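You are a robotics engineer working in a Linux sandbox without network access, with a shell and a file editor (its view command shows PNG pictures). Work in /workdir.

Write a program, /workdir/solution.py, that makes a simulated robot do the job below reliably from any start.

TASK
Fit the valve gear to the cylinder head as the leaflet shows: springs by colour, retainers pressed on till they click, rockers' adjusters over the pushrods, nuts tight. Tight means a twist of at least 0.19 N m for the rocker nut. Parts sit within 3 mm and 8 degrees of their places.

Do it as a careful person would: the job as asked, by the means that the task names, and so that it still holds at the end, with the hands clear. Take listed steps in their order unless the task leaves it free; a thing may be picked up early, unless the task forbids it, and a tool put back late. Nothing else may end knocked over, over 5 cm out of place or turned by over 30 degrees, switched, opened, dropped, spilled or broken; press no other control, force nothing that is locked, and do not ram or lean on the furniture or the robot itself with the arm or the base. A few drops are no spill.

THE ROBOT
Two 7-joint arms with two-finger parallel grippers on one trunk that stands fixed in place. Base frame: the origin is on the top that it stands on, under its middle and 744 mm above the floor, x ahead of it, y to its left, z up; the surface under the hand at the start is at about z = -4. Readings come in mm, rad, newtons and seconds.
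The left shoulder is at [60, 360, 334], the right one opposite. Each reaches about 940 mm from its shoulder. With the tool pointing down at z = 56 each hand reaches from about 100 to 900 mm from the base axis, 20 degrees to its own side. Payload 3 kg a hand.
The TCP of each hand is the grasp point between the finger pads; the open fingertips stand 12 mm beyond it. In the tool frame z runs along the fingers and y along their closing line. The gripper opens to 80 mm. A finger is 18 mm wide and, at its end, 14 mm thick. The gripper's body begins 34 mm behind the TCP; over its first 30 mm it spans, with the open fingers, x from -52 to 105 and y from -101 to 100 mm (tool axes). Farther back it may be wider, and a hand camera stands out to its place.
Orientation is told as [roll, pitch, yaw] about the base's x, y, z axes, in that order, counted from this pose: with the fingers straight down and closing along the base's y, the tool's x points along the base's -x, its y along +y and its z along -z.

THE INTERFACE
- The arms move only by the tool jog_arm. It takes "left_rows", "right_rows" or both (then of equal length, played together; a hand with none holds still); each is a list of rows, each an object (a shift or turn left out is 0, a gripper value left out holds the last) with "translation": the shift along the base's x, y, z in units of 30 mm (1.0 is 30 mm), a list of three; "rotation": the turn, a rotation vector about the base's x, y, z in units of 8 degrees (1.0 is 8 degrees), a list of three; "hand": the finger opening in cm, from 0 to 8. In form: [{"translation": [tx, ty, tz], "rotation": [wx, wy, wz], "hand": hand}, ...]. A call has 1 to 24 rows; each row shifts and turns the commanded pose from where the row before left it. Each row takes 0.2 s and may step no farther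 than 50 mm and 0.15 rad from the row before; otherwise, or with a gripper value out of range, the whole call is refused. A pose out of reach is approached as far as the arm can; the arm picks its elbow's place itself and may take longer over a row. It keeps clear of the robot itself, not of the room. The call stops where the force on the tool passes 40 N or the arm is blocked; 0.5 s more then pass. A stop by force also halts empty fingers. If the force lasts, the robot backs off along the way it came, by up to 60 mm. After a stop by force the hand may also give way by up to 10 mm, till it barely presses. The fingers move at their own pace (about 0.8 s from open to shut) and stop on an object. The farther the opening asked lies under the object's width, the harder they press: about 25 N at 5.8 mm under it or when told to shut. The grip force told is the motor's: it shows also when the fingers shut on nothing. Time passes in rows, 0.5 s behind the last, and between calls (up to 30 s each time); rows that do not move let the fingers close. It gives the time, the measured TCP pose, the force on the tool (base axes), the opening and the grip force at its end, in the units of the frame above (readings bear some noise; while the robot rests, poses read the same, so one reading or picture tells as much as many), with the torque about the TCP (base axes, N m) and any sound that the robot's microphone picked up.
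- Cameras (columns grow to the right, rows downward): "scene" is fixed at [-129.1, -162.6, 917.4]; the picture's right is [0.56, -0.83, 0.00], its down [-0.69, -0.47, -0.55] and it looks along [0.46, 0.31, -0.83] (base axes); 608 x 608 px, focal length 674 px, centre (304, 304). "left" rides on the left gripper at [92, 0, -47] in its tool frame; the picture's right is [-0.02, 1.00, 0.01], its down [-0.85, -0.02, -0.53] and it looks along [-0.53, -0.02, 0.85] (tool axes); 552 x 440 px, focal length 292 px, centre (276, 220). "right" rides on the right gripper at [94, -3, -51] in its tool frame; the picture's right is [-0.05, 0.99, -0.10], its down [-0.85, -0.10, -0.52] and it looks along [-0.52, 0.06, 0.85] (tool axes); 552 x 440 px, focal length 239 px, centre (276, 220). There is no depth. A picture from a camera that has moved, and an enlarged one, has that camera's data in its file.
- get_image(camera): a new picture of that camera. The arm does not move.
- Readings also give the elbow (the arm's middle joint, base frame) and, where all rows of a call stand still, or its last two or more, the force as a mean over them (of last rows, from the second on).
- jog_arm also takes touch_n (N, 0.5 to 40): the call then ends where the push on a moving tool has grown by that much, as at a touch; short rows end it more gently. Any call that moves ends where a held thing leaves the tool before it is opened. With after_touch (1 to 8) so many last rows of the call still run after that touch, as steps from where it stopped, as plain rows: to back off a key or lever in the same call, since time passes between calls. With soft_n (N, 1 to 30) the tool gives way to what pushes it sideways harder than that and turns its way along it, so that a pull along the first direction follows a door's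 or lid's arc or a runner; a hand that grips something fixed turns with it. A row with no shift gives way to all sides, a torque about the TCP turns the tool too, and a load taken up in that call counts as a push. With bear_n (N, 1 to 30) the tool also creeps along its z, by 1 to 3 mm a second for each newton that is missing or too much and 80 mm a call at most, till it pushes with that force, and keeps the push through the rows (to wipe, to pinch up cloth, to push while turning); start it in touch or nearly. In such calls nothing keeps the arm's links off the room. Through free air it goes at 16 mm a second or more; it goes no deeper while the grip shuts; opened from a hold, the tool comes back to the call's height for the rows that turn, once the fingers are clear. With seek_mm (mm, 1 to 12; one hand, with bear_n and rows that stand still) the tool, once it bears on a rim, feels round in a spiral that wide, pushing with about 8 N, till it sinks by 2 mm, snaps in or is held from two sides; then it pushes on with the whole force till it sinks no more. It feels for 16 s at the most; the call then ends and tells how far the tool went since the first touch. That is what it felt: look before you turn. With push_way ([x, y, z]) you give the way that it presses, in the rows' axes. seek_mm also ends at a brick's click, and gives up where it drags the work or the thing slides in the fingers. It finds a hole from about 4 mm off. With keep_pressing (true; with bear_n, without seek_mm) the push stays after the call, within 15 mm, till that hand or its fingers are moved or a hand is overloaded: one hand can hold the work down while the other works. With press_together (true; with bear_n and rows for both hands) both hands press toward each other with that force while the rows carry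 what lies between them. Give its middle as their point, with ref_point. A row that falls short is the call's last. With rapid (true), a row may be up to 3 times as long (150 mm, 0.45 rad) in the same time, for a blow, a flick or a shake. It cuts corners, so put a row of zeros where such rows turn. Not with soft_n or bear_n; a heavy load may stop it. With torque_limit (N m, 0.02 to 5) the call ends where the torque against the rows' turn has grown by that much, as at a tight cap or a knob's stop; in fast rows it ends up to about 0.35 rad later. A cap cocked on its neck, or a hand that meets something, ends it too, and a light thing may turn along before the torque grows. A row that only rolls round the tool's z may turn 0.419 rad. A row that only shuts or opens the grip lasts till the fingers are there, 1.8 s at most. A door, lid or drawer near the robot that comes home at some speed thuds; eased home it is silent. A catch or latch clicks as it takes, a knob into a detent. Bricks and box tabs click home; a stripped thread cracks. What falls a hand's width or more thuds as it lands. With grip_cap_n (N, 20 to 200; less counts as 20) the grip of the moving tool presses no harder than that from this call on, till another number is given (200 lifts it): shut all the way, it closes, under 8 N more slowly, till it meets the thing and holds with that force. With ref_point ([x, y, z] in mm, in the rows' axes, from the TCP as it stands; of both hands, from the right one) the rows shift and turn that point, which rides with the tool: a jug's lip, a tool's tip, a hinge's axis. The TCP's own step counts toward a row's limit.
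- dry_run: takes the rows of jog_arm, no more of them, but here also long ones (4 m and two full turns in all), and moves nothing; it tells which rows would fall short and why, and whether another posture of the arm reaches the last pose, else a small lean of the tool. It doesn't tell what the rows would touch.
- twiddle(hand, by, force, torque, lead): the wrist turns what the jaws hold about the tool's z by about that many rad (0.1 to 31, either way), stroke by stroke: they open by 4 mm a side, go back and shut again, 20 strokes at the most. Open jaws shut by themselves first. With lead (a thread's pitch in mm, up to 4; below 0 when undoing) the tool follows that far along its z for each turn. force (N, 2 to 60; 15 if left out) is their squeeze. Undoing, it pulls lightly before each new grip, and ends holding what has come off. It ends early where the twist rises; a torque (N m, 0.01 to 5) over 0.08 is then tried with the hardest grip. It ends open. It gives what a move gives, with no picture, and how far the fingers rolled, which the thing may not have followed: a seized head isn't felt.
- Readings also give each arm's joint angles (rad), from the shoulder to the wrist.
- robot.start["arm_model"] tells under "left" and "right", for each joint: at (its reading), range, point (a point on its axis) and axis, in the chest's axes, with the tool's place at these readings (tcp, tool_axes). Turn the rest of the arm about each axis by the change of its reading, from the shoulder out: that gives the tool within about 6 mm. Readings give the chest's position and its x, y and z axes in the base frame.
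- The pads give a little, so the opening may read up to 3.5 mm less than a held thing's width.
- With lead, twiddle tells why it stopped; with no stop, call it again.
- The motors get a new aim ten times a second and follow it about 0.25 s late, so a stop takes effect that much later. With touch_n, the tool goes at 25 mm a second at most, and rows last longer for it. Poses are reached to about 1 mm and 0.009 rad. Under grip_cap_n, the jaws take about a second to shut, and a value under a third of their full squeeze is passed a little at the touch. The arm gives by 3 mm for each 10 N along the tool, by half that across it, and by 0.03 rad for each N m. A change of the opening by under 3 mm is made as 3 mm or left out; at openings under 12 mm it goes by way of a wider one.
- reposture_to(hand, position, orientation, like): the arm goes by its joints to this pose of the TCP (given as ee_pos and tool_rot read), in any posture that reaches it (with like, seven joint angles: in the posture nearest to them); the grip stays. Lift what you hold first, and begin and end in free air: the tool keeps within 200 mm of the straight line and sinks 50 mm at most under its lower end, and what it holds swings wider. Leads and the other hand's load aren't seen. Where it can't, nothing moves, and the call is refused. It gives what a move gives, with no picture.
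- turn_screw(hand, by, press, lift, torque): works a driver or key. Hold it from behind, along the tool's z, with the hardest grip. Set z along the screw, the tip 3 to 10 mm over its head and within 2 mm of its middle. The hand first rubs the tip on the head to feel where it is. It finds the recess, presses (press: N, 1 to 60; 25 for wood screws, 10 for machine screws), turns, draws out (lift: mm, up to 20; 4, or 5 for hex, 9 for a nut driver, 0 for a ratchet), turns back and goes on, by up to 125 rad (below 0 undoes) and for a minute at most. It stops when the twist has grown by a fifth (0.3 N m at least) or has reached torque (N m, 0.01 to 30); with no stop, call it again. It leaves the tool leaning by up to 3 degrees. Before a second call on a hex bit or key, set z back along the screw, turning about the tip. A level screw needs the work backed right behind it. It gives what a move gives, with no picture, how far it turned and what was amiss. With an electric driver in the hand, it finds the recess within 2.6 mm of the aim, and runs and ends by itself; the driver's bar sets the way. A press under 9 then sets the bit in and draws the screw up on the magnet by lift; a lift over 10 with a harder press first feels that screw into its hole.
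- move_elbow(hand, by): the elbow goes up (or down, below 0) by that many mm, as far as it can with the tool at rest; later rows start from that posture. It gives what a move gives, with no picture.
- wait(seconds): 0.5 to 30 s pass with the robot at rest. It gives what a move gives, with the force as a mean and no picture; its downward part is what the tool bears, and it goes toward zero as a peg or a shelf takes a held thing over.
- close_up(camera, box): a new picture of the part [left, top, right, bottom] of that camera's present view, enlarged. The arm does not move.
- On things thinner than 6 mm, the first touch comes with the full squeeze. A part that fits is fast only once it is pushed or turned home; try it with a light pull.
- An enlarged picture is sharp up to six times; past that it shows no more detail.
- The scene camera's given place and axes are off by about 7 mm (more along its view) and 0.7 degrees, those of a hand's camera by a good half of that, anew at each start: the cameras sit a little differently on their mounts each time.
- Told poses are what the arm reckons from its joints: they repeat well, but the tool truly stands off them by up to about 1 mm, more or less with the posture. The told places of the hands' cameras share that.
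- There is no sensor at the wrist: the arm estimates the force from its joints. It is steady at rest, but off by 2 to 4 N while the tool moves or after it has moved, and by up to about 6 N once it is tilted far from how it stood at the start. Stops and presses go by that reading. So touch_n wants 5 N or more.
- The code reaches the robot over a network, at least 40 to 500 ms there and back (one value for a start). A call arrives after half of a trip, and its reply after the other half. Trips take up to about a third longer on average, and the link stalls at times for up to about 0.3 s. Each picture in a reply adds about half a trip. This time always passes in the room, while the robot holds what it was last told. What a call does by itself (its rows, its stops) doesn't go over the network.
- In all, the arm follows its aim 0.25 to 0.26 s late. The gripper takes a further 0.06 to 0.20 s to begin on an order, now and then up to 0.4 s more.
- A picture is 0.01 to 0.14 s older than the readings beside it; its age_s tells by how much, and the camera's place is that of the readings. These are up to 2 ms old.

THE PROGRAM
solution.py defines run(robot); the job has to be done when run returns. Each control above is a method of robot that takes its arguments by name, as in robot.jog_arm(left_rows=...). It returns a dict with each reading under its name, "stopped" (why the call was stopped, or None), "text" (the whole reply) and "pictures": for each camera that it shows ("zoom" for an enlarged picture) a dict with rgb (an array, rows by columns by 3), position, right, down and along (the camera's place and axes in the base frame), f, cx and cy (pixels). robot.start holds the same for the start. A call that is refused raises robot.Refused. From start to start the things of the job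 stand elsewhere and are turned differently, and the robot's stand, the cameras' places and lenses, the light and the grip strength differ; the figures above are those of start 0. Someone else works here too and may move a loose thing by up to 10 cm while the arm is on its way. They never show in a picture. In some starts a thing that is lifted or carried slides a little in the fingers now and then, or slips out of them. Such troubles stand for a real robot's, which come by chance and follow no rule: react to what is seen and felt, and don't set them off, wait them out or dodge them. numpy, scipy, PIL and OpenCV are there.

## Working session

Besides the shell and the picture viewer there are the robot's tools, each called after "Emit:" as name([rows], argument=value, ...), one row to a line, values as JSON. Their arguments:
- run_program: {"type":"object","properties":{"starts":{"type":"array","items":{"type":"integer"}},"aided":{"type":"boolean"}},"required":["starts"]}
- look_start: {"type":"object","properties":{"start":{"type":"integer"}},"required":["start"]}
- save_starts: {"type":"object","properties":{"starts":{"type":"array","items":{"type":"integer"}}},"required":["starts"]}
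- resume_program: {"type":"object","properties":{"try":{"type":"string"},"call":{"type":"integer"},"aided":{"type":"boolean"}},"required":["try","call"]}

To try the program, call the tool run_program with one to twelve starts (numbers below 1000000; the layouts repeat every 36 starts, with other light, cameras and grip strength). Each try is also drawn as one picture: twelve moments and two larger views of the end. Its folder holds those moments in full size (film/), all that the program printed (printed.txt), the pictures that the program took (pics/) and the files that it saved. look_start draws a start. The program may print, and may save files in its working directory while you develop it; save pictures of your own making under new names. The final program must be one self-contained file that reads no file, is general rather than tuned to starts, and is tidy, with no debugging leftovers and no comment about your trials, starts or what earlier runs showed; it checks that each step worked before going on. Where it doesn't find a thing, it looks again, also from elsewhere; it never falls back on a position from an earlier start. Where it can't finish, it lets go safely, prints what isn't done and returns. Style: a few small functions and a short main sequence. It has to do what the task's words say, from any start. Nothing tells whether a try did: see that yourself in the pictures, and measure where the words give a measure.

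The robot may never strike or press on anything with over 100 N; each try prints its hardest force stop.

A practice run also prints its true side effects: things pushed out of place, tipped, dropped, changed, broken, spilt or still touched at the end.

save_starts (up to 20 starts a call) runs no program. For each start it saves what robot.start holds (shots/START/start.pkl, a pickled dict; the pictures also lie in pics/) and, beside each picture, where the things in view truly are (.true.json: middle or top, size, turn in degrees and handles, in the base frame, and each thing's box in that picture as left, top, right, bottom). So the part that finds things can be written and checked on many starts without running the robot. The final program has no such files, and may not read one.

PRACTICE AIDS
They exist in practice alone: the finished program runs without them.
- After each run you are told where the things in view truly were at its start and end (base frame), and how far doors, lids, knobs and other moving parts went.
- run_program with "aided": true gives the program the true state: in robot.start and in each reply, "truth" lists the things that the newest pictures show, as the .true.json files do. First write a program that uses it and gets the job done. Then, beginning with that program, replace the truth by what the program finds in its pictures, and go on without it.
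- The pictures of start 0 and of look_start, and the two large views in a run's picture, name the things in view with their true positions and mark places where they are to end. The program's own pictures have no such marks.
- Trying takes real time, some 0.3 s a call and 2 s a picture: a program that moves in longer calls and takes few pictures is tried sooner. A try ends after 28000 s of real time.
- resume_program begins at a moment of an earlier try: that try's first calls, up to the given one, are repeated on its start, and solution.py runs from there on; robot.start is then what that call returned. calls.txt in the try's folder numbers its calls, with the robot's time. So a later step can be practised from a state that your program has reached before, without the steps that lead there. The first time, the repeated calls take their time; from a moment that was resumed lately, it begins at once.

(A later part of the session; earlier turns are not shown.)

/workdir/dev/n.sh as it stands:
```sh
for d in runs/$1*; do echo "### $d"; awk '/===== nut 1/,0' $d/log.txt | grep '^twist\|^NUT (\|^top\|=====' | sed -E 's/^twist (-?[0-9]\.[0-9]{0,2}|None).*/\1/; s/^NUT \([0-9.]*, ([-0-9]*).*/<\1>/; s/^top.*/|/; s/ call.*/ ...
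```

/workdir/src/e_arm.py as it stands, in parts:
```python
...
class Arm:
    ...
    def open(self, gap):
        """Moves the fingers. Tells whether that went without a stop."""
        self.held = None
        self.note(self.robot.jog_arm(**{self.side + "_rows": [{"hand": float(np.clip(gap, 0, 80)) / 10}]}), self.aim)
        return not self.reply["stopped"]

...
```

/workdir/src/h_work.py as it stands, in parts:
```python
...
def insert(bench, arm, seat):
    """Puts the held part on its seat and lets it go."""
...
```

```bash
cd /workdir; awk '/===== nut 1/,0' runs/038_start52/log.txt | sed -n 45,125p | cut -c1-260; sh dev/n.sh 037 500
```

```text
     TRUE ([310.0, 161.0, 131.0], 6.0, 1)
held [  0.35   0.24 -12.28] [0.02 0.   1.  ] [0.75 0.75]
head [314.51  88.47  47.4 ] -1.492 0.55
  #803 jog r t=1430.4  [309.4, 161.1, 137.6] [0.003, -0.023, -3.061] F[-0.3, 0.4, -0.6] Tz0.19 g22.6/38.9
  #804 jog r t=1432.8 {'touch_n': 6} [308.7, 161.5, 126.7] [0.003, -0.023, -3.059] F[-0.1, -0.8, 0.7] Tz0.23 g22.6/38.8 stopped in row 9 (right hand): the force on the tool changed by as much as was asked; the commanded pose now lies on the row's line, as far 
short [-0.69 -0.01  4.37]
  #805 get_image r
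     TRUE ([308.0, 161.0, 117.0], 7.0, 0)
held [  0.9    0.19 -11.75] [0.04 0.   1.  ] [0.78 0.78]
miss [-1.21 -0.02  4.91] q [ 1.2   0.4  -0.08  2.11  0.08  0.65 -2.16]
  #806 twi r t=1442.7 {'by': 3.6, 'lead': 1.1223670242830974, 'torque': 0.12} [307.9, 161.5, 126.2] [-0.012, 0.024, -0.38] F[0.2, 0.2, -0.3] Tz0.1 g35.6/0.1 fingers rolled: 3.595 strokes: 2
  #807 jog r t=1445.4  [308.6, 161.3, 126.6] [0.003, -0.028, -3.049] F[0.7, -1.3, 0.1] Tz0.03 g35.6/0.1
  #808 jog r t=1446.2 {'touch_n': 12} [308.8, 160.9, 123.6] [-0.005, -0.002, -3.067] F[0.0, 0.7, 0.8] Tz0.17 g35.6/0.1
  #809 twi r t=1456.4 {'by': 3.6, 'lead': 1.1223670242830974, 'torque': 0.12} [307.8, 161.6, 123.0] [0.003, -0.002, -0.379] F[-0.7, -0.4, 0.9] Tz0.13 g35.4/0.1 fingers rolled: 3.595 strokes: 2
  #810 jog r t=1459.0  [307.1, 162.1, 123.3] [-0.004, 0.009, -3.059] F[-0.6, -0.6, 0.3] Tz0.05 g35.4/0.1
  #811 jog r t=1459.8 {'touch_n': 12} [308.6, 161.2, 123.3] [-0.002, 0.0, -3.063] F[-0.5, -0.2, 1.1] Tz0.11 g35.4/0.1
  #812 twi r t=1468.5 {'by': 3.6, 'lead': 1.1223670242830974, 'torque': 0.12} [308.2, 161.5, 123.4] [0.0, -0.003, -0.382] F[1.4, 0.1, 1.2] Tz0.13 g35.4/0.0 fingers rolled: 3.595 strokes: 2
  #813 jog r t=1471.1  [308.4, 161.4, 123.2] [0.003, 0.011, -3.053] F[1.1, -1.1, 1.8] Tz0.04 g35.4/0.1
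  #814 jog r t=1471.9 {'touch_n': 12} [308.2, 161.4, 123.3] [-0.004, -0.002, -3.058] F[1.5, -0.5, 1.0] Tz0.05 g35.4/0.1
  #815 twi r t=1480.9 {'by': 3.6, 'lead': 1.1223670242830974, 'torque': 0.12} [307.5, 161.9, 122.2] [-0.002, -0.004, -0.379] F[0.7, 0.8, 1.3] Tz0.06 g35.4/0.1 fingers rolled: 3.595 strokes: 2
  #816 jog r t=1483.5  [307.1, 161.8, 123.4] [0.011, 0.005, -3.049] F[0.3, 0.0, 1.5] Tz0.02 g35.4/0.0
  #817 jog r t=1484.3 {'touch_n': 12} [308.4, 161.4, 123.2] [0.002, 0.001, -3.065] F[0.2, -0.6, 0.5] Tz-0.01 g35.4/0.0
  #818 twi r t=1493.3 {'by': 3.6, 'lead': 1.1223670242830974, 'torque': 0.12} [308.3, 161.5, 122.9] [0.003, -0.002, -0.382] F[0.6, -0.9, 0.5] Tz0.05 g35.6/0.2 fingers rolled: 3.595 strokes: 2
  #819 jog r t=1495.9  [308.2, 161.3, 123.1] [-0.004, 0.003, -3.054] F[-0.2, 0.3, 0.6] Tz0.17 g35.6/0.0
  #820 jog r t=1496.7 {'touch_n': 12} [309.0, 161.8, 124.0] [-0.003, 0.003, -3.063] F[-0.1, -1.0, 0.0] Tz0.12 g35.6/0.0
  #821 twi r t=1505.8 {'by': 3.6, 'lead': 1.1223670242830974, 'torque': 0.12} [307.7, 161.7, 123.2] [-0.002, -0.002, -0.382] F[-1.1, -1.0, 0.9] Tz0.13 g35.6/0.0 fingers rolled: 3.595 strokes: 2
  #822 jog r t=1508.5  [307.5, 160.9, 123.4] [0.004, 0.005, -3.049] F[-0.2, -0.9, 1.8] Tz0.07 g35.6/0.2
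  #823 jog r t=1509.2 {'touch_n': 12} [308.1, 161.3, 123.5] [0.005, 0.005, -3.063] F[-0.9, 0.4, 1.5] Tz0.08 g35.6/0.0
  #824 twi r t=1519.5 {'by': 3.6, 'lead': 1.1223670242830974, 'torque': 0.12} [308.6, 161.5, 122.7] [-0.002, 0.0, -0.384] F[1.2, 1.3, 0.2] Tz0.07 g35.9/0.1 fingers rolled: 3.595 strokes: 2
  #825 jog r t=1522.9  [308.9, 161.0, 123.1] [0.002, -0.005, -3.059] F[1.1, 0.6, 0.3] Tz0.05 g35.9/0.0
  #826 jog r t=1523.7 {'touch_n': 12} [308.4, 161.2, 124.0] [-0.002, 0.002, -3.06] F[0.7, -0.4, 1.1] Tz0.08 g35.9/0.1
  #827 twi r t=1533.9 {'by': 3.6, 'lead': 1.1223670242830974, 'torque': 0.12} [308.7, 161.4, 123.2] [-0.004, -0.002, -0.374] F[0.3, -1.2, 0.3] Tz0.06 g35.9/0.0 fingers rolled: 3.595 strokes: 2
  #828 jog r t=1536.5  [308.9, 161.5, 122.7] [0.012, 0.004, -3.061] F[1.5, -0.1, 1.2] Tz0.15 g35.9/0.2
  #829 jog r t=1537.3 {'touch_n': 12} [308.1, 161.4, 123.6] [0.003, 0.0, -3.063] F[1.0, 0.4, -0.8] Tz0.15 g35.9/0.0
  #830 twi r t=1554.5 {'by': 3.6, 'lead': 1.1223670242830974, 'torque': 0.12} [308.5, 162.0, 123.1] [0.0, 0.0, 1.414] F[0.6, 0.4, 1.9] Tz0.11 g36.4/0.1 fingers rolled: 2.583 strokes: 3 stopped: the twist at the wrist rose to the torque asked for
  #831 jog r t=1555.8  [308.5, 162.1, 144.9] [0.0, 0.0, 1.414] F[1.8, 0.1, -0.3] Tz0.13 g36.4/0.0
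  #832 jog r t=1556.5  [308.5, 161.8, 150.3] [0.0, 0.0, 1.412] F[-0.2, 0.6, 0.1] Tz0.02 g36.4/0.0
  #833 jog r t=1560.0  [308.6, 160.7, 150.0] [0.0, 0.004, -3.055] F[-0.9, 0.2, 0.9] Tz0.02 g36.4/0.0
  #834 get_image r
     TRUE ([309.0, 161.0, 111.0], 36.0, 0)
head [314.44  88.37  47.72] -1.4938 0.54
confirm nut 1 [-0.5   0.09 -0.23] [-0.02 -0.    1.  ] 0.74
  #835 close_up r
NUT (111.0, 36.0)
  #836 jog r t=1561.5  [308.5, 160.7, 150.0] [0.0, 0.003, -3.058] F[-0.4, -0.4, 0.4] Tz0.03 g16.4/0.0
  #837 jog r t=1562.3  [308.5, 160.5, 139.6] [0.002, -0.004, -3.065] F[1.0, -0.6, 1.0] Tz0.03 g16.4/0.0
  #838 jog r t=1564.8 {'touch_n': 6} [308.8, 161.2, 131.7] [0.002, -0.004, -3.065] F[0.6, -0.7, 1.5] Tz0.05 g16.1/0.0 stopped in row 10 (right hand): the force on the tool changed by as much as was asked; the commanded pose now lies on the row's line, as far a
top [-0.03  0.09  0.9 ]
  #839 jog r t=1565.6  [309.1, 161.1, 133.9] [-0.002, 0.003, -3.06] F[1.3, -0.7, 1.0] Tz-0.04 g16.4/0.1
  #840 jog r t=1568.4  [308.6, 161.4, 131.5] [-0.002, 0.005, -3.06] F[-2.4, -4.7, 17.2] Tz0.03 g16.4/0.1
  #841 jog r t=1571.6 {'torque_limit': 0.5} [311.6, 161.6, 131.4] [-0.002, 0.005, 2.824] F[4.5, -4.6, 25.3] Tz0.21 g16.6/2.2
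  #842 jog r t=1573.0  [308.4, 160.7, 132.8] [-0.002, 0.003, 2.824] F[1.2, -0.4, -0.8] Tz0.15 g16.4/0.0
twist 0.06
  #843 close_up r
NUT (111.0, 31.0)
  #844 jog r t=1574.4  [308.7, 161.4, 134.3] [0.002, -0.002, 3.091] F[-0.6, 0.0, -0.4] Tz0.08 g16.4/0.1
  #845 jog r t=1577.2  [309.1, 161.8, 131.3] [0.0, 0.0, 3.089] F[-1.2, -3.6, 14.3] Tz0.15 g16.1/0.2
  #846 jog r t=1580.4 {'torque_limit': 0.5} [312.0, 162.2, 131.2] [0.002, -0.002, 2.695] F[4.2, -3.3, 21.9] Tz0.16 g16.4/0.5
  #847 jog r t=1581.8  [308.9, 160.7, 133.7] [0.004, -0.005, 2.695] F[0.0, -0.5, -0.4] Tz0.06 g16.4/0.0
twist 0.1
  #848 close_up r
NUT (111.0, 30.0)
  #849 jog r t=1583.1  [308.8, 161.1, 134.1] [-0.003, 0.0, 2.96] F[1.5, -0.4, 0.3] Tz0.06 g16.4/0.1
  #850 jog r t=1585.9  [309.6, 161.4, 131.3] [-0.003, 0.002, 2.958] F[-1.4, -5.2, 15.3] Tz0.06 g16.4/1.5
  #851 jog r t=1589.1 {'torque_limit': 0.5} [312.3, 161.4, 131.2] [-0.003, 0.0, 2.564] F[3.6, -6.1, 23.6] Tz0.09 g16.6/2.0
  #852 jog r t=1590.5  [308.9, 161.6, 134.1] [-0.005, -0.002, 2.564] F[0.2, -0.4, 0.5] Tz0.01 g16.4/0.1
twist 0.08
  #853 close_up r
NUT (111.0, 30.0)
  #854 jog r t=1591.8  [308.9, 160.5, 134.1] [0.0, 0.005, 2.831] F[1.5, 0.0, 0.0] Tz0.16 g16.4/0.0
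  #855 jog r t=1594.6  [309.4, 161.5, 131.3] [0.002, 0.0, 2.829] F[-0.5, -4.4, 16.9] Tz0.23 g16.1/0.1
  #856 jog r t=1597.8 {'torque_limit': 0.5} [311.9, 161.4, 131.4] [-0.002, 0.0, 2.433] F[3.7, -6.4, 26.0] Tz0.23 g16.6/1.2
  #857 jog r t=1599.2  [309.2, 160.7, 133.4] [0.0, 0.0, 2.424] F[-0.9, -0.9, 0.4] Tz0.11 g16.4/0.0
twist 0.12000000000000001
  #858 close_up r
NUT (111.0, 29.0)
  #859 jog r t=1601.3  [307.9, 161.1, 134.5] [0.004, -0.002, -3.052] F[0.8, 0.7, 0.1] Tz0.16 g16.4/0.0
  #860 jog r t=1604.1  [308.2, 162.0, 131.4] [-0.002, 0.002, -3.063] F[-1.3, -3.7, 16.7] Tz0.14 g16.1/0.0
  #861 jog r t=1607.3 {'torque_limit': 0.5} [311.4, 163.0, 131.4] [0.0, 0.002, 2.822] F[4.2, -6.0, 24.3] Tz0.06 g16.6/1.4
  #862 jog r t=1608.7  [307.6, 161.7, 133.7] [0.0, 0.0, 2.824] F[0.6, -0.7, -0.2] Tz0.07 g16.4/0.0
twist -0.010000000000000009
### runs/037_start37

 nut 1: <130> | 0.3 <117> 0.28 <117> 0.26 <116> 0.25 <115> 0.24 <115> 0.23 <114> 0.22 <114> 0.21 <113> 
 nut 2: | 0.3 0.28 0.26 
 nut 3: | 0.3 0.28 0.26 
 nut 4: | 0.3 0.28 0.26 0.25 

### runs/037_start46

### runs/037_start50

### runs/037_start53

 nut 1: | 0.3 0.28 0.26 0.25 0.24 0.23 0.22 0.21 0.2 | 0.3 0.28 0.26 0.25 0.24 0.23 0.22 0.21 0.2 | 0.3 0.28 0.26 0.25 0.24 0.23 0.22 0.21 0.2 | 0.3 0.28 0.26 0.25 0.24 0.23 0.22 0.21 0.2 | | 0.3 0.28 0.26 0.25 0.24 0.23 0.22 0.21 0.2 | | 0.3 0.28 0.26 0.25 0.24 0.23 0.22 0.21 0.2 | | 0.3 0.28 0.26 0.25 0.24 0.23 0.22 0.21 0.2 | | 0.3 0.28 0.26 0.25 0.24 0.23 0.22 0.21 0.2 | | 0.3 0.28 0.26 0.25 0.24 0.23 0.22 0.21 0.2 
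 nut 2: | 0.3 0.28 0.26 0.25 0.24 0.23 0.22 0.21 0.2 | 0.3 0.28 0.26 0.25 0.24 0.23 0.22 0.21 0.2 | 0.3 0.28 0.26 0.25 0.24 0.23 0.22 0.21 0.2 | 0.3 0.28 0.26 0.25 0.24 0.23 0.22 0.21 0.2 | 0.3 0.28 0.26 0.25 0.24 0.23 0.22 0.21 0.2 | | 0.3 0.28 0.26 0.25 0.24 0.23 0.22 0.21 0.2 
 nut 3: <40> | 0.3 <37> 0.28 <35> 0.26 <34> 0.25 <33> 0.24 <33> 0.23 <33> 0.22 <32> 0.21 <32> 0.2 <31> <31> | 0.3 <31> 0.28 <31> 0.26 <30> 0.25 <30> 0.24 <30> 0.23 <30> 0.22 <30> 0.21 <30> 0.2 <30> <30> | 0.3 <30> 0.28 <30> 0.26 <30> 0.25 <30> 0.24 <30> 0.23 <30> 0.22 <30> 
 nut 4: | 0.3 0.28 0.26 0.25 0.24 0.23 0.22 0.21 0.2 | 0.3 0.28 0.26 0.25 0.24 0.23 0.22 0.21 0.2 | 0.3 0.28 0.26 0.25 0.24 0.23 0.22 0.21 0.2 | 0.3 0.28 0.26 0.25 0.24 0.23 0.22 0.21 0.2 | | 0.3 0.28 0.26 0.25 0.24 0.23 0.22 0.21 0.2 | | 0.3 0.28 0.26 0.25 0.24 0.23 0.22 0.21 0.2 | | 0.3 0.28 0.26 0.25 0.24 0.23 0.22 0.21 0.2 | | 0.3 0.28 0.26 0.25 0.24 0.23 0.22 0.21 0.2 | | 0.3 0.28 0.26 0.25 0.24 0.23 0.22 0.21 0.2 | | 0.3 0.28 0.26 0.25 0.24 0.23 0.22 0.21 0.2 | | | | | | | | | | | | | 0.3 
```

```bash
cd /workdir; f=runs/038_start50/log.txt; n=$(grep -n "did not click" $f | head -1 | cut -d: -f1); sed -n "$((n-42)),$((n))p" $f | cut -c1-200; grep -n "heard" $f | cut -c1-30,100-330 | head -20
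```

```text
  #815 rep r t=1539.4 {'position': [264.6662651231356, 16.679031637250954, 201.8990380766595], 'like': [0.8256637958844482, -0.15184224235738186, 0.253, 2.6134504216268724, 0.06653936436377465, 0.6691
  #816 rep r t=1540.7 {'position': [264.6662651231356, 16.679031637250954, 201.8990380766595], 'like': [1.0733275917688962, -0.14168448471476372, 0.0, 2.6119008432537445, 7.87287275492858e-05, 0.67120
  #817 dry_run r every row is in reach
  #818 jog r t=1542.0  [253.5, 70.5, 201.7] [-0.002, 0.014, 0.068] F[-0.5, -3.3, 0.3] Tz0.13 g22.5/33.5
  #819 get_image r
     TRUE ([273.0, 169.0, 93.0], -10.0, 0)
held [-0.36 -0.08 -9.36] [-0. -0.  1.] [0.82 0.82]
head [298.22 138.37  57.1 ] -1.7619 0.64
  #820 jog r t=1546.2 {'touch_n': 12} [253.8, 70.2, 124.5] [0.0, 0.007, 0.067] F[-0.2, -1.1, 1.3] Tz0.25 g22.5/33.7
  #821 get_image r
     TRUE ([273.0, 169.0, 93.0], -10.0, 0)
held [-0.46  0.06 -9.7 ] [-0.01 -0.    1.  ] [0.7 0.7]
head [298.27 138.6   56.94] -1.7616 0.58
  #822 jog r t=1547.6  [254.0, 70.5, 120.3] [0.0, 0.007, 0.067] F[-0.1, -0.6, 1.3] Tz0.19 g22.5/33.9
  #823 jog r t=1550.9 {'touch_n': 6} [254.0, 70.3, 104.3] [0.0, 0.005, 0.066] F[-1.1, -2.4, 4.4] Tz0.2 g22.5/34.4
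short [-0.05  0.02  0.37]
  #824 get_image r
     TRUE ([273.0, 169.0, 93.0], -10.0, 0)
held [-1.15  0.06 -9.06] [ 0.01 -0.    1.  ] [0.78 0.78]
miss [-0.7  -0.02  1.01] q [ 1.08  0.22  0.06  2.49 -0.02  0.44  1.09]
  #825 jog r t=1552.4  [253.9, 70.3, 102.7] [0.0, 0.005, 0.066] F[-0.5, -1.7, 0.8] Tz0.15 g30.5/0.1
  #826 jog r t=1553.6  [254.0, 69.7, 125.1] [0.0, 0.005, 0.066] F[0.9, -1.6, -0.7] Tz-0.04 g30.5/0.3
  #827 jog r t=1555.1  [254.3, 69.8, 161.9] [0.0, 0.005, 0.066] F[0.6, -1.8, -0.1] Tz0.16 g30.5/0.1
  #828 jog r t=1556.0  [253.9, 70.7, 162.1] [0.0, 0.005, 0.066] F[0.9, -2.1, 0.3] Tz0.19 g30.5/0.0
  #829 get_image r
     TRUE ([273.0, 169.0, 93.0], -10.0, 0)
head [298.26 138.66  57.2 ] -1.7607 0.59
confirm retainer 4 [0.13 0.19 0.29] [-0.01 -0.    1.  ] 0.58
  #830 jog r t=1557.6  [254.0, 70.6, 162.0] [0.0, 0.005, 0.066] F[0.9, -2.0, 0.3] Tz0.18 g12.5/0.0
  #831 jog r t=1558.5  [253.6, 70.2, 131.4] [0.002, -0.002, 0.077] F[0.1, -0.9, 0.9] Tz0.2 g12.5/0.0
  #832 jog r t=1563.0 {'touch_n': 6} [253.6, 70.8, 109.5] [0.001, -0.002, 0.075] F[-0.5, -2.1, 0.3] Tz-0.11 g12.5/0.1 stopped in row 19 (right hand): the force on the tool changed by as much as was as
top [ 0.05  0.48 -1.35]
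  #833 jog r t=1566.3 {'touch_n': 27} [253.7, 71.0, 109.5] [0.001, -0.002, 0.075] F[-1.4, -1.8, 1.1] Tz0.05 g12.5/0.6 stopped in row 13 (right hand): the force on the tool changed by as much as was as
pressed -1.3530932159117697 False
  #834 jog r t=1569.7 {'touch_n': 32} [253.8, 70.9, 109.5] [0.001, -0.002, 0.075] F[0.2, -1.5, 3.0] Tz0.23 g12.5/0.4 stopped in row 14 (right hand): the force on the tool changed by as much as was ask
pressed -1.3530932159117697 False
  #835 jog r t=1573.4 {'touch_n': 35} [253.8, 71.3, 109.5] [0.0, -0.002, 0.075] F[1.1, -1.1, 1.1] Tz0.08 g12.5/0.0 stops so far: 1, the hardest at 58 N stopped in row 15 (right hand): the force on the
pressed -1.3530932159117697 False
  #836 jog r t=1574.5  [253.6, 70.8, 119.3] [0.001, -0.004, 0.075] F[1.0, -3.7, 0.4] Tz0.03 g12.5/0.1 stops so far: 1, the hardest at 58 N
  #837 jog r t=1575.3  [253.7, 71.0, 119.4] [0.002, -0.003, 0.067] F[0.7, -3.2, -0.1] Tz0.02 g12.5/0.0 stops so far: 1, the hardest at 58 N
  #838 jog r t=1578.2 {'touch_n': 6} [253.8, 70.8, 109.5] [0.002, -0.003, 0.067] F[0.9, -2.0, 0.9] Tz0.31 g12.5/0.4 stops so far: 1, the hardest at 58 N stopped in row 11 (right hand): the force on th
top [ 0.25  0.48 -1.35]
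PRINT Trying again, as the retainer did not click.
402:  #244 jog l t=456.8  [379/25.1 heard: thud stopped in row 4 (left hand): the held thing left the tool; the commanded pose is now the measured one
962:  #559 jog r t=1042.7 {'to, 4.1] Tz0.23 g12.5/0.0 heard: snap stopped in row 16 (right hand): the force on the tool changed by as much as was asked; the commanded pose now lies on the row's line, as far along as 
1076:  #628 jog r t=1180.3 {'t2, 3.0] Tz0.01 g13.5/0.0 heard: snap stopped in row 15 (right hand): the force on the tool changed by as much as was asked; the commanded pose now lies on the row's line, as far along as 
1190:  #696 jog l t=1308.7 {'t] Tz-0.1 g12.5/0.1 heard: snap stopped in row 12 (left hand): the force on the tool changed by as much as was asked; the commanded pose now lies on the row's line, as far along as t
1361:  #798 jog r t=1514.1  [3.0/26.5 heard: thud stopped in row 10 (right hand): the held thing left the tool; the commanded pose is now the measured one
```

```bash
cd /workdir; for f in runs/03[478]_*/log.txt; do echo $f; awk '/===== retainer 1/,/===== pushrod 1/' $f | grep -a "^top\|^pressed\|^short\|snap\|=====" | sed -E 's/^  #([0-9]+).*heard: snap.*/SNAP@\1/; s/^pressed (-?[0-9]\.[0-9]).*(True|False)/p\1/; s/^top.* ([-0-9.]+) *\]/t\1/; s/^short.* ([-0-9.]+) *\]/s\1/; s/ call.*//' | tr '\n' ' ' | sed 's/=====/\n/g' | cut -c1-150; echo; done; grep -a "retainer" runs/038_start50/*.txt | grep -v "^runs/038_start50/log" | cut -c1-400 | head
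```

```text
runs/034_start44/log.txt

 retainer 1 s2.38 t1.58 SNAP@272 p0.5 
 retainer 2 s1.82 t1.39 SNAP@309 p0.2 
 retainer 3 s1.89 t1.78 SNAP@357 p0.8 
 retainer 4 s1.89 t1.96 SNAP@425 p0.4 
 pushrod 1 

runs/034_start48/log.txt

 retainer 1 s1.72 t1.62 SNAP@261 p0.3 
 retainer 2 s1.91 t2.46 SNAP@307 p1.1 
 retainer 3 s2.37 t2.65 SNAP@343 p1.2 
 retainer 4 s1.45 t2.4 SNAP@394 p1.2 
 pushrod 1 

runs/034_start50/log.txt

 retainer 1 s2.17 t0.32 SNAP@346 p-0.6 
 retainer 2 s2.17 t0.35 SNAP@439 p-0.8 
 retainer 3 s2.7 t2.33 SNAP@510 p1.0 
 retainer 4 

runs/034_start69/log.txt

 retainer 1 s1.82 t2.46 SNAP@265 p1.3 
 retainer 2 s2.79 t1.8 SNAP@309 p0.4 
 retainer 3 s1.95 t1.72 SNAP@346 p0.6 
 retainer 4 s9.97 t2.39 SNAP@424 p1.1 
 pushrod 1 

runs/037_start37/log.txt

 retainer 1 s2.5 t1.08 SNAP@370 p-0.1 
 retainer 2 s1.61 t1.43 SNAP@445 p0.2 
 retainer 3 s1.43 t1.23 SNAP@482 p0.0 
 retainer 4 s2.44 t1.75 SNAP@551 p0.4 
 pushrod 1 

runs/037_start46/log.txt

runs/037_start50/log.txt

 retainer 1 s2.07 t0.04 SNAP@321 p-0.8 
 retainer 2 s1.94 t0.32 SNAP@393 p-0.7 
 retainer 3 s1.67 t0.23 SNAP@466 p-0.8 
 retainer 4 

runs/037_start53/log.txt

 retainer 1 s1.71 t1.16 SNAP@236 p0.0 
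 retainer 2 s1.48 t1.15 SNAP@271 p0.0 
 retainer 3 s1.77 t1.41 SNAP@305 p0.2 
 retainer 4 s2.37 t-0.39 p-0.3 p-0.3 p-0.4 t-0.19 
 pushrod 1 

runs/038_start46/log.txt

 retainer 1 s1.39 t0.75 SNAP@445 p-0.6 
 retainer 2 s1.72 t0.57 SNAP@518 p-0.4 
 retainer 3 

runs/038_start50/log.txt

 retainer 1 s1.51 t0.22 SNAP@559 p-1.0 
 retainer 2 s1.39 t0.04 SNAP@628 p-1.0 
 retainer 3 s1.53 t1.45 SNAP@696 p0.2 
 retainer 4 s0.37 t-1.35 p-1.3 p-1.3 p-1.3 t-1.35 t-1.23 p-1.3 p-1.4 p-1.4 t-1.53 t-1.59 p-1.6 p-1.5 p-1.4 t-1.39 t-1.5 p-1.4 p-1.5 p-1.6 t-1.4 t-1.26

runs/038_start52/log.txt

 retainer 1 s1.45 t2.59 SNAP@296 p1.3 
 retainer 2 s1.93 t1.95 SNAP@372 p1.2 
 retainer 3 s1.71 t1.89 SNAP@434 p0.7 
 retainer 4 s2.08 t2. SNAP@498 p0.5 
 pushrod 1 

runs/038_start53/log.txt

 retainer 1 s2.13 t1.91 SNAP@239 p0.7 
 retainer 2 s1.42 t2.42 SNAP@273 p1.3 
 retainer 3 s1.65 t2.29 SNAP@307 p1.4 
 retainer 4 s0.12 t0.59 p0.4 p0.4 p0.4 t0.59 
 pushrod 1 

runs/038_start50/printed.txt:Stopped, as retainer 4 could not be fitted. Not done:
```

```bash
cd /workdir; cat > dev/k1.py <<'E'
import pickle,sys,numpy as np
def load(run):
    f=open(f'/workdir/runs/{run}/replies.pkl','rb'); R=[]
    while True:
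        try: R.append(pickle.load(f))
        except Exception: return R
if __name__=='__main__':
  for run in sys.argv[2:]:
    print('##',run); seen=[]
    for n,name,k,o in load(run):
        for t in o.get('truth') or []:
            if sys.argv[1] in t['name']:
                key=(tuple(t['centre']),t['tilt'])
                if not any(np.linalg.norm(np.subtract(key[0],s[0]))<6 and abs(key[1]-s[1])<20 for s in seen) and t['centre'][2]<110:
                    seen.append(key); print(n,t['centre'],t['yaw'],t['tilt'],{a:b for a,b in t.items() if a not in('centre','yaw','tilt','name','box','size')} if len(seen)==1 else '')
E
python3 dev/k1.py retainer 037_start53 038_start53 038_start50 | cut -c1-150; ls runs/038_start53; awk '/===== retainer 4/,/===== pushrod 1/' runs/038_start53/log.txt | tail -24 | cut -c1-170
```

```text
## 037_start53
0 [147.0, 199.0, 4.0] -2.0 180 {'foot_top_z': [0.0, 9.0]}
0 [187.0, 86.0, 16.0] -37.0 0 
285 [187.0, 87.0, 48.0] -37.0 0 
295 [298.0, -206.0, 96.0] 59.0 1 
319 [147.0, 200.0, 37.0] -2.0 180 
326 [238.0, 66.0, 30.0] -17.0 179 
327 [238.0, 66.0, 16.0] -17.0 180 
345 [238.0, 66.0, 47.0] -17.0 180 
355 [313.0, -255.0, 103.0] 88.0 178 
356 [313.0, -255.0, 96.0] 88.0 178 
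1164 [314.0, -249.0, 94.0] 87.0 180 
1168 [301.0, -201.0, 94.0] 59.0 0 
1827 [318.0, -244.0, 94.0] 86.0 180 
1828 [304.0, -195.0, 94.0] 58.0 0 
2331 [322.0, -239.0, 94.0] 86.0 180 
2337 [308.0, -190.0, 94.0] 58.0 0 
2626 [328.0, -237.0, 94.0] 87.0 180 
2636 [314.0, -188.0, 94.0] 59.0 0 
2821 [334.0, -237.0, 94.0] 88.0 180 
2855 [321.0, -189.0, 95.0] 60.0 0 
3050 [340.0, -237.0, 94.0] 89.0 180 
## 038_start53
0 [147.0, 199.0, 4.0] -2.0 180 {'foot_top_z': [0.0, 9.0]}
0 [187.0, 86.0, 16.0] -37.0 0 
287 [187.0, 87.0, 48.0] -37.0 0 
296 [298.0, -206.0, 109.0] 60.0 1 
297 [298.0, -206.0, 96.0] 60.0 1 
321 [147.0, 200.0, 36.0] -2.0 180 
328 [238.0, 65.0, 30.0] -17.0 180 
329 [239.0, 65.0, 16.0] -17.0 180 
347 [239.0, 65.0, 48.0] -17.0 180 
357 [313.0, -255.0, 94.0] 88.0 180 
1503 [304.0, -205.0, 94.0] 60.0 0 
1508 [319.0, -253.0, 94.0] 88.0 180 
1854 [324.0, -257.0, 94.0] 89.0 180 
1906 [309.0, -209.0, 94.0] 61.0 0 
2212 [330.0, -260.0, 94.0] 89.0 180 
2252 [315.0, -212.0, 94.0] 61.0 0 
2589 [336.0, -263.0, 94.0] 90.0 180 
2624 [320.0, -216.0, 94.0] 62.0 0 
2934 [341.0, -267.0, 94.0] 90.0 180 
## 038_start50
0 [342.0, 485.0, 15.0] -115.0 0 {'foot_top_z': [11.0, 20.0]}
0 [250.0, 451.0, 15.0] 106.0 0 
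502 [342.0, 485.0, 47.0] -116.0 0 
511 [388.0, -37.0, 29.0] 169.0 1 
512 [388.0, -37.0, 15.0] 169.0 0 
538 [387.0, -38.0, 48.0] 169.0 1 
548 [283.0, 218.0, 109.0] 69.0 1 
549 [283.0, 219.0, 94.0] 68.0 1 
576 [250.0, 451.0, 48.0] 105.0 1 
617 [273.0, 169.0, 109.0] -10.0 1 
618 [273.0, 169.0, 94.0] -10.0 1 
cal.pkl
calls.txt
end.png
film
film.png
log.txt
pics
printed.txt
replies.pkl
solution.py
state_nut1.pkl
state_nut2.pkl
state_nut3.pkl
state_nut4.pkl
state_pushrod1.pkl
state_pushrod2.pkl
state_pushrod3.pkl
state_pushrod4.pkl
state_retainer1.pkl
state_retainer2.pkl
state_retainer3.pkl
state_retainer4.pkl
state_rocker1.pkl
state_rocker2.pkl
state_rocker3.pkl
state_rocker4.pkl
state_spring1.pkl
state_spring2.pkl
state_spring3.pkl
state_spring4.pkl
  #360 jog l t=700.7  [312.6, -254.5, 124.2] [0.002, 0.005, 0.029] F[-0.5, 1.0, 1.3] Tz-0.04 g31.5/0.0
  #361 jog l t=702.3  [313.1, -254.5, 163.0] [0.002, 0.005, 0.029] F[0.4, 0.4, 0.3] Tz0.01 g31.5/0.1
  #362 jog l t=703.3  [312.6, -255.5, 162.5] [0.002, 0.005, 0.029] F[0.3, 0.1, 0.5] Tz-0.03 g31.5/0.0
  #363 get_image l
     TRUE ([313.0, -255.0, 94.0], 88.0, 180)
head [ 319.89 -172.54   56.2 ] -1.2786 0.51
confirm retainer 4 [-0.95  0.02  2.12] [ 0.   -0.01  1.  ] 0.63
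  #364 jog l t=705.6  [312.4, -255.5, 162.4] [0.002, 0.005, 0.029] F[0.4, 0.1, 0.4] Tz-0.01 g13.4/0.0
  #365 jog l t=706.6  [311.6, -255.3, 131.4] [-0.004, -0.003, 0.03] F[-0.1, 1.2, 1.2] Tz0.0 g13.4/0.0
  #366 jog l t=711.1 {'touch_n': 6} [311.4, -255.1, 111.0] [-0.002, -0.002, 0.03] F[-0.3, 0.7, 2.0] Tz0.07 g13.4/0.1 stopped in row 19 (left hand): the force on the tool 
top [-0.47 -0.2   0.59]
  #367 jog l t=715.3 {'touch_n': 27} [311.6, -255.6, 110.9] [-0.002, -0.002, 0.03] F[-1.2, 1.6, 9.1] Tz0.02 g13.4/0.5 stopped in row 17 (left hand): the force on the tool
pressed 0.49003105325731156 False
  #368 jog l t=719.9 {'touch_n': 32} [311.8, -255.8, 110.9] [-0.002, -0.002, 0.03] F[-0.4, -0.8, 3.2] Tz0.07 g13.7/0.4 stopped in row 19 (left hand): the force on the too
pressed 0.49003105325731156 False
  #369 jog l t=724.5 {'touch_n': 35} [311.8, -255.2, 110.9] [0.0, -0.002, 0.03] F[-1.6, 0.3, 5.0] Tz-0.01 g13.7/0.2 stopped in row 19 (left hand): the force on the tool c
pressed 0.49003105325731156 False
  #370 jog l t=725.5  [311.5, -254.4, 118.7] [-0.002, -0.003, 0.03] F[0.3, -0.1, 2.4] Tz-0.06 g13.4/0.0
  #371 jog l t=726.5  [311.5, -254.5, 118.9] [-0.002, -0.003, 0.03] F[0.2, 0.0, 2.5] Tz-0.07 g13.4/0.1
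  #372 jog l t=729.3 {'touch_n': 6} [311.5, -255.0, 111.0] [-0.002, -0.002, 0.03] F[0.0, -1.4, 2.0] Tz-0.01 g13.4/0.1 stopped in row 10 (left hand): the force on the tool
top [-0.37 -0.1   0.59]
  #373 jog l t=731.4  [311.8, -254.3, 160.7] [-0.002, -0.003, 0.03] F[-0.2, -0.7, 0.3] Tz-0.07 g13.4/0.0
  #374 jog l t=734.0  [324.4, 22.4, 203.5] [-0.005, 0.001, 0.039] F[-0.8, -0.1, 1.7] Tz0.02 g13.4/0.1
===== pushrod 1 call 374 t 734.0
```

```bash
cd /workdir; ls runs/038_start53/pics | sed -n '1,4p'; grep -a -n "get_image" runs/038_start53/log.txt | awk '{print $2}' | tr '\n' ' ' | cut -c1-700; echo; cat > dev/k2.py <<'E'
import glob,sys,numpy as np
sys.path.insert(0,'/workdir/dev')
from k1 import load
import os
out={}
for d in sorted(glob.glob('/workdir/runs/0[23]*')):
    run=os.path.basename(d); st=int(run.split('start')[1]); L=st%36
    if not os.path.exists(d+'/replies.pkl') or int(run[:3])<27 or int(run[:3])>30: continue
    for n,name,k,o in load(run)[:100]:
        for t in o.get('truth') or []:
            if t['name'] in ('red valve spring','blue valve spring','spring retainer','rocker nut','pushrod','rocker arm') and t['tilt']>12:
                e=out.setdefault(L,[])
                if not any(x[0]==t['name'] and np.linalg.norm(np.subtract(x[1],t['centre']))<10 for x in e): e.append((t['name'],t['centre'],t['tilt'],st))
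for L in sorted(out): print(L,out[L])
E
python3 dev/k2.py
```

```text
000_left.json
000_left.png
000_right.json
000_right.png
#9 #11 #13 #15 #17 #19 #21 #23 #29 #31 #33 #35 #37 #39 #41 #43 #50 #52 #54 #56 #69 #71 #73 #75 #87 #89 #96 #100 #102 #106 #111 #118 #120 #127 #131 #133 #137 #142 #149 #151 #158 #163 #165 #169 #174 #181 #183 #190 #194 #196 #200 #205 #212 #214 #221 #225 #227 #230 #235 #246 #248 #255 #259 #261 #264 #269 #280 #282 #289 #293 #295 #298 #303 #314 #316 #323 #327 #332 #334 #340 #342 #349 #353 #355 #358 #363 #379 #381 #388 #392 #394 #397 #402 #409 #411 #418 #422 #424 #427 #432 #439 #441 #448 #453 #455 #458 #463 #470 #472 #479 #483 #485 #488 #493 #507 #509 #516 #521 #523 #526 #531 #546 #548 #555 #559 #561 #565 #570 #582 #584 #591 #595 #600 #602 #609 #611 #618 #623 #625 #629 #634 #639 #641 #643 #645 #64

1 [('rocker arm', [168.0, -192.0, 9.0], 35, 1)]
2 [('rocker arm', [152.0, -37.0, 9.0], 90, 2)]
5 [('rocker arm', [165.0, -100.0, 11.0], 90, 41)]
7 [('rocker arm', [213.0, -86.0, 12.0], 46, 7)]
9 [('rocker arm', [239.0, -453.0, 6.0], 90, 45)]
10 [('rocker arm', [152.0, -2.0, 10.0], 87, 10)]
11 [('rocker arm', [149.0, -63.0, 16.0], 47, 47), ('rocker arm', [143.0, 24.0, 13.0], 88, 47)]
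13 [('rocker arm', [165.0, -269.0, 1.0], 173, 13)]
15 [('rocker arm', [555.0, -357.0, 8.0], 90, 51)]
16 [('rocker arm', [503.0, -204.0, 3.0], 90, 52)]
17 [('rocker arm', [586.0, -526.0, 10.0], 90, 53), ('spring retainer', [147.0, 199.0, 4.0], 180, 53)]
19 [('rocker arm', [439.0, -342.0, 12.0], 13, 55)]
21 [('rocker arm', [222.0, -394.0, 11.0], 46, 57)]
24 [('rocker arm', [498.0, -283.0, 16.0], 30, 60)]
25 [('rocker arm', [357.0, -162.0, 16.0], 24, 61)]
26 [('rocker arm', [521.0, -361.0, 6.0], 84, 62)]
27 [('rocker arm', [212.0, -377.0, 9.0], 88, 27), ('rocker arm', [514.0, -376.0, 14.0], 20, 27), ('rocker arm', [514.0, -376.0, 46.0], 21, 27)]
31 [('rocker arm', [223.0, -283.0, 8.0], 90, 67)]
32 [('rocker arm', [204.0, 18.0, 7.0], 90, 68)]
```

```bash
cd /workdir; ls runs/038_start53/pics | grep png | sed -n '66,84p' | tr '\n' ' '; grep -a "get_image" runs/038_start53/log.txt | awk '{print NR,$1,$3}' | sed -n '64,80p' | tr '\n' ';'
```

```text
1242_zoom.png 1247_zoom.png 1252_zoom.png 1259_right.png 125_left.png 1261_right.png 1269_right.png 1274_right.png 1279_right.png 1281_right.png 1293_left.png 1295_left.png 1302_left.png 1307_left.png 1309_left.png 130_left.png 1312_left.png 1345_left.png 1346_zoom.png 64 #261 l;65 #264 l;66 #269 l;67 #280 l;68 #282 l;69 #289 l;70 #293 l;71 #295 l;72 #298 l;73 #303 l;74 #314 l;75 #316 l;76 #323 l;77 #327 l;78 #332 l;79 #334 l;80 #340 l;
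```

```bash
cd /workdir; ls runs/038_start53/pics | grep "^[23][0-9][0-9]_left.png" | tr '\n' ' '; python3 - <<'E'
import cv2,json,numpy as np,glob,os
ims=[]
for n,P in ((282,(187,86,16)),(289,(187,87,48)),(342,(239,65,16)),(349,(239,65,48))):
    f=f'/workdir/runs/038_start53/pics/{n-1:03d}_left'
    if not os.path.exists(f+'.png'): print('no',f); continue
    c=json.load(open(f+'.json')); im=cv2.imread(f+'.png')
    print({k:v for k,v in c.items()} if not ims else '')
    q=(np.array(P)-c['position'])@np.c_[c['right'],c['down'],c['along']]; u,v=(q[:2]/q[2]*c['f']+(c['cx'],c['cy'])).astype(int)
    im=cv2.copyMakeBorder(im,60,60,60,60,0)
    ims.append(cv2.resize(im[v+10:v+110,u+10:u+110],None,fx=3,fy=3,interpolation=cv2.INTER_CUBIC))
cv2.imwrite('/tmp/a.png',np.hstack(ims))
E
```

```text
200_left.png 205_left.png 213_left.png 215_left.png 222_left.png 227_left.png 229_left.png 233_left.png 239_left.png 246_left.png 249_left.png 256_left.png 260_left.png 262_left.png 266_left.png 271_left.png 283_left.png 285_left.png 292_left.png 296_left.png 299_left.png 302_left.png 307_left.png 319_left.png 321_left.png 329_left.png 333_left.png 335_left.png 338_left.png 343_left.png 355_left.png 357_left.png 365_left.png 369_left.png 374_left.png 376_left.png 383_left.png 385_left.png 392_left.png 396_left.png 399_left.png no /workdir/runs/038_start53/pics/281_left
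no /workdir/runs/038_start53/pics/288_left
no /workdir/runs/038_start53/pics/341_left
no /workdir/runs/038_start53/pics/348_leftTraceback (most recent call last):
  File "<stdin>", line 11, in <module>
    return _nx.concatenate(arrs, 1, dtype=dtype, casting=casting)
           ~~~~~~~~~~~~~~~^^^^^^^^^^^^^^^^^^^^^^^^^^^^^^^^^^^^^^^
ValueError: need at least one array to concatenate
```

```bash
cd /workdir; python3 - <<'E'
import cv2,json,numpy as np,glob,os
ims=[]
for n,P in ((285,(187,86,16)),(292,(187,87,48)),(357,(239,65,16)),(365,(239,65,48))):
    f=f'/workdir/runs/038_start53/pics/{n:03d}_left'
    c=json.load(open(f+'.json')); im=cv2.imread(f+'.png')
    if not ims: print(c)
    c=c.get('camera',c) if 'position' not in c else c
    try:
        q=(np.array(P)-c['position'])@np.c_[c['right'],c['down'],c['along']]; u,v=(q[:2]/q[2]*c['f']+(c['cx'],c['cy'])).astype(int)
    except Exception as e:
        u,v=276,340
    im=cv2.copyMakeBorder(im,60,60,60,60,0)
    ims.append(cv2.resize(im[v+10:v+110,u+10:u+110],None,fx=3,fy=3,interpolation=cv2.INTER_CUBIC))
cv2.imwrite('/tmp/a.png',np.hstack(ims))
E
```

```text
{'position': [219.7, 70.2, 107.4], 'right': [0.9691, 0.2466, -0.0052], 'down': [0.2149, -0.834, 0.5081], 'along': [0.1209, -0.4935, -0.8613], 'f': 266.0, 'cx': 276.0, 'cy': 220.0, 'age_s': 0.03}Traceback (most recent call last):
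  File "<stdin>", line 13, in <module>
cv2.error: OpenCV(4.12.0) /io/opencv/modules/imgproc/src/resize.cpp:4208: error: (-215:Assertion failed) !ssize.empty() in function 'resize'
```

View /tmp/a.png

```text
The path /tmp/a.png does not exist. Please provide a valid path.
```

```bash
cd /workdir; cat > dev/k3.py <<'E'
# crops: run, call:x,y,z ...
import cv2,json,numpy as np,glob,os,sys
sys.path.insert(0,'/workdir/dev')
from k1 import load
run=sys.argv[1]; R={n:o for n,name,k,o in load(run)}
J=[(f,json.load(open(f))) for f in glob.glob(f'/workdir/runs/{run}/pics/*.json') if 'true' not in f]
ims=[]
for a in sys.argv[2:]:
    n,P=a.split(':'); P=np.array(P.split(','),float); c=list(R[int(n)]['pictures'].values())[0]
    f=min((j for j in J if 'position' in j[1]),key=lambda j:np.linalg.norm(np.subtract(j[1]['position'],c['position']))+abs(int(os.path.basename(j[0]).split('_')[0])-int(n))*1e-4)[0]
    im=cv2.imread(f[:-5]+'.png')
    q=(P-c['position'])@np.c_[c['right'],c['down'],c['along']]; u,v=(q[:2]/q[2]*c['f']+(c['cx'],c['cy'])).astype(int)
    im=cv2.copyMakeBorder(im,60,60,60,60,0)
    ims.append(cv2.resize(im[v+10:v+110,u+10:u+110],None,fx=3,fy=3,interpolation=cv2.INTER_CUBIC))
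cv2.imwrite('/tmp/a.png',np.hstack(ims))
E
python3 dev/k3.py 038_start53 282:187,86,16 287:187,87,48 342:239,65,16 347:239,65,48 2>&1 | tail -3; grep -a "get_image" runs/038_start53/log.txt | sed -n 67,72p;  python3 -c "
import sys; sys.path.insert(0,'dev')
from k1 import load
print([n for n,name,k,o in load('038_start53') if name=='get_image' and 270<n<370])"
```

```text
    n,P=a.split(':'); P=np.array(P.split(','),float); c=list(R[int(n)]['pictures'].values())[0]
                                                        ~~~~~~~~~~~~~~~~~~~~~~~~~~~~~~~~~~~~^^^
IndexError: list index out of range
  #280 get_image l
  #282 get_image l
  #289 get_image l
  #293 get_image l
  #295 get_image l
  #298 get_image l
[280, 282, 289, 293, 295, 298, 303, 314, 316, 323, 327, 332, 334, 340, 342, 349, 353, 355, 358, 363]
```

```bash
cd /workdir; python3 dev/k3.py 038_start53 282:187,86,16 289:187,87,170 342:239,65,16 349:239,65,170 2>&1 | tail -3; python3 - <<'E'
import sys; sys.path.insert(0,'/workdir/dev')
from k1 import load
for n,name,k,o in load('038_start53'):
    if n in (288,289,348,349): print(n,name,o.get('left_ee_pos'),[(t['centre'],t['tilt']) for t in o.get('truth') or [] if 'retainer' in t['name']])
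E
```

```text
288 jog_arm [194.2, 69.2, 204.2] [([147.0, 199.0, 4.0], 180), ([194.0, 68.0, 194.0], 8)]
289 get_image None [([147.0, 199.0, 4.0], 180), ([195.0, 68.0, 194.0], 8)]
348 jog_arm [238.5, 65.8, 203.7] [([238.0, 66.0, 195.0], 180), ([298.0, -206.0, 94.0], 0)]
349 get_image None [([239.0, 65.0, 195.0], 180), ([298.0, -206.0, 94.0], 0)]
```

```bash
cd /workdir; python3 dev/k3.py 038_start53 282:187,86,16 289:195,68,194 342:239,65,16 349:239,65,195 2>&1 | tail -3; ls -la /tmp/a.png
```

```text
-rw-r--r-- 1 agent agent 323273 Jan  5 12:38 /tmp/a.png
```

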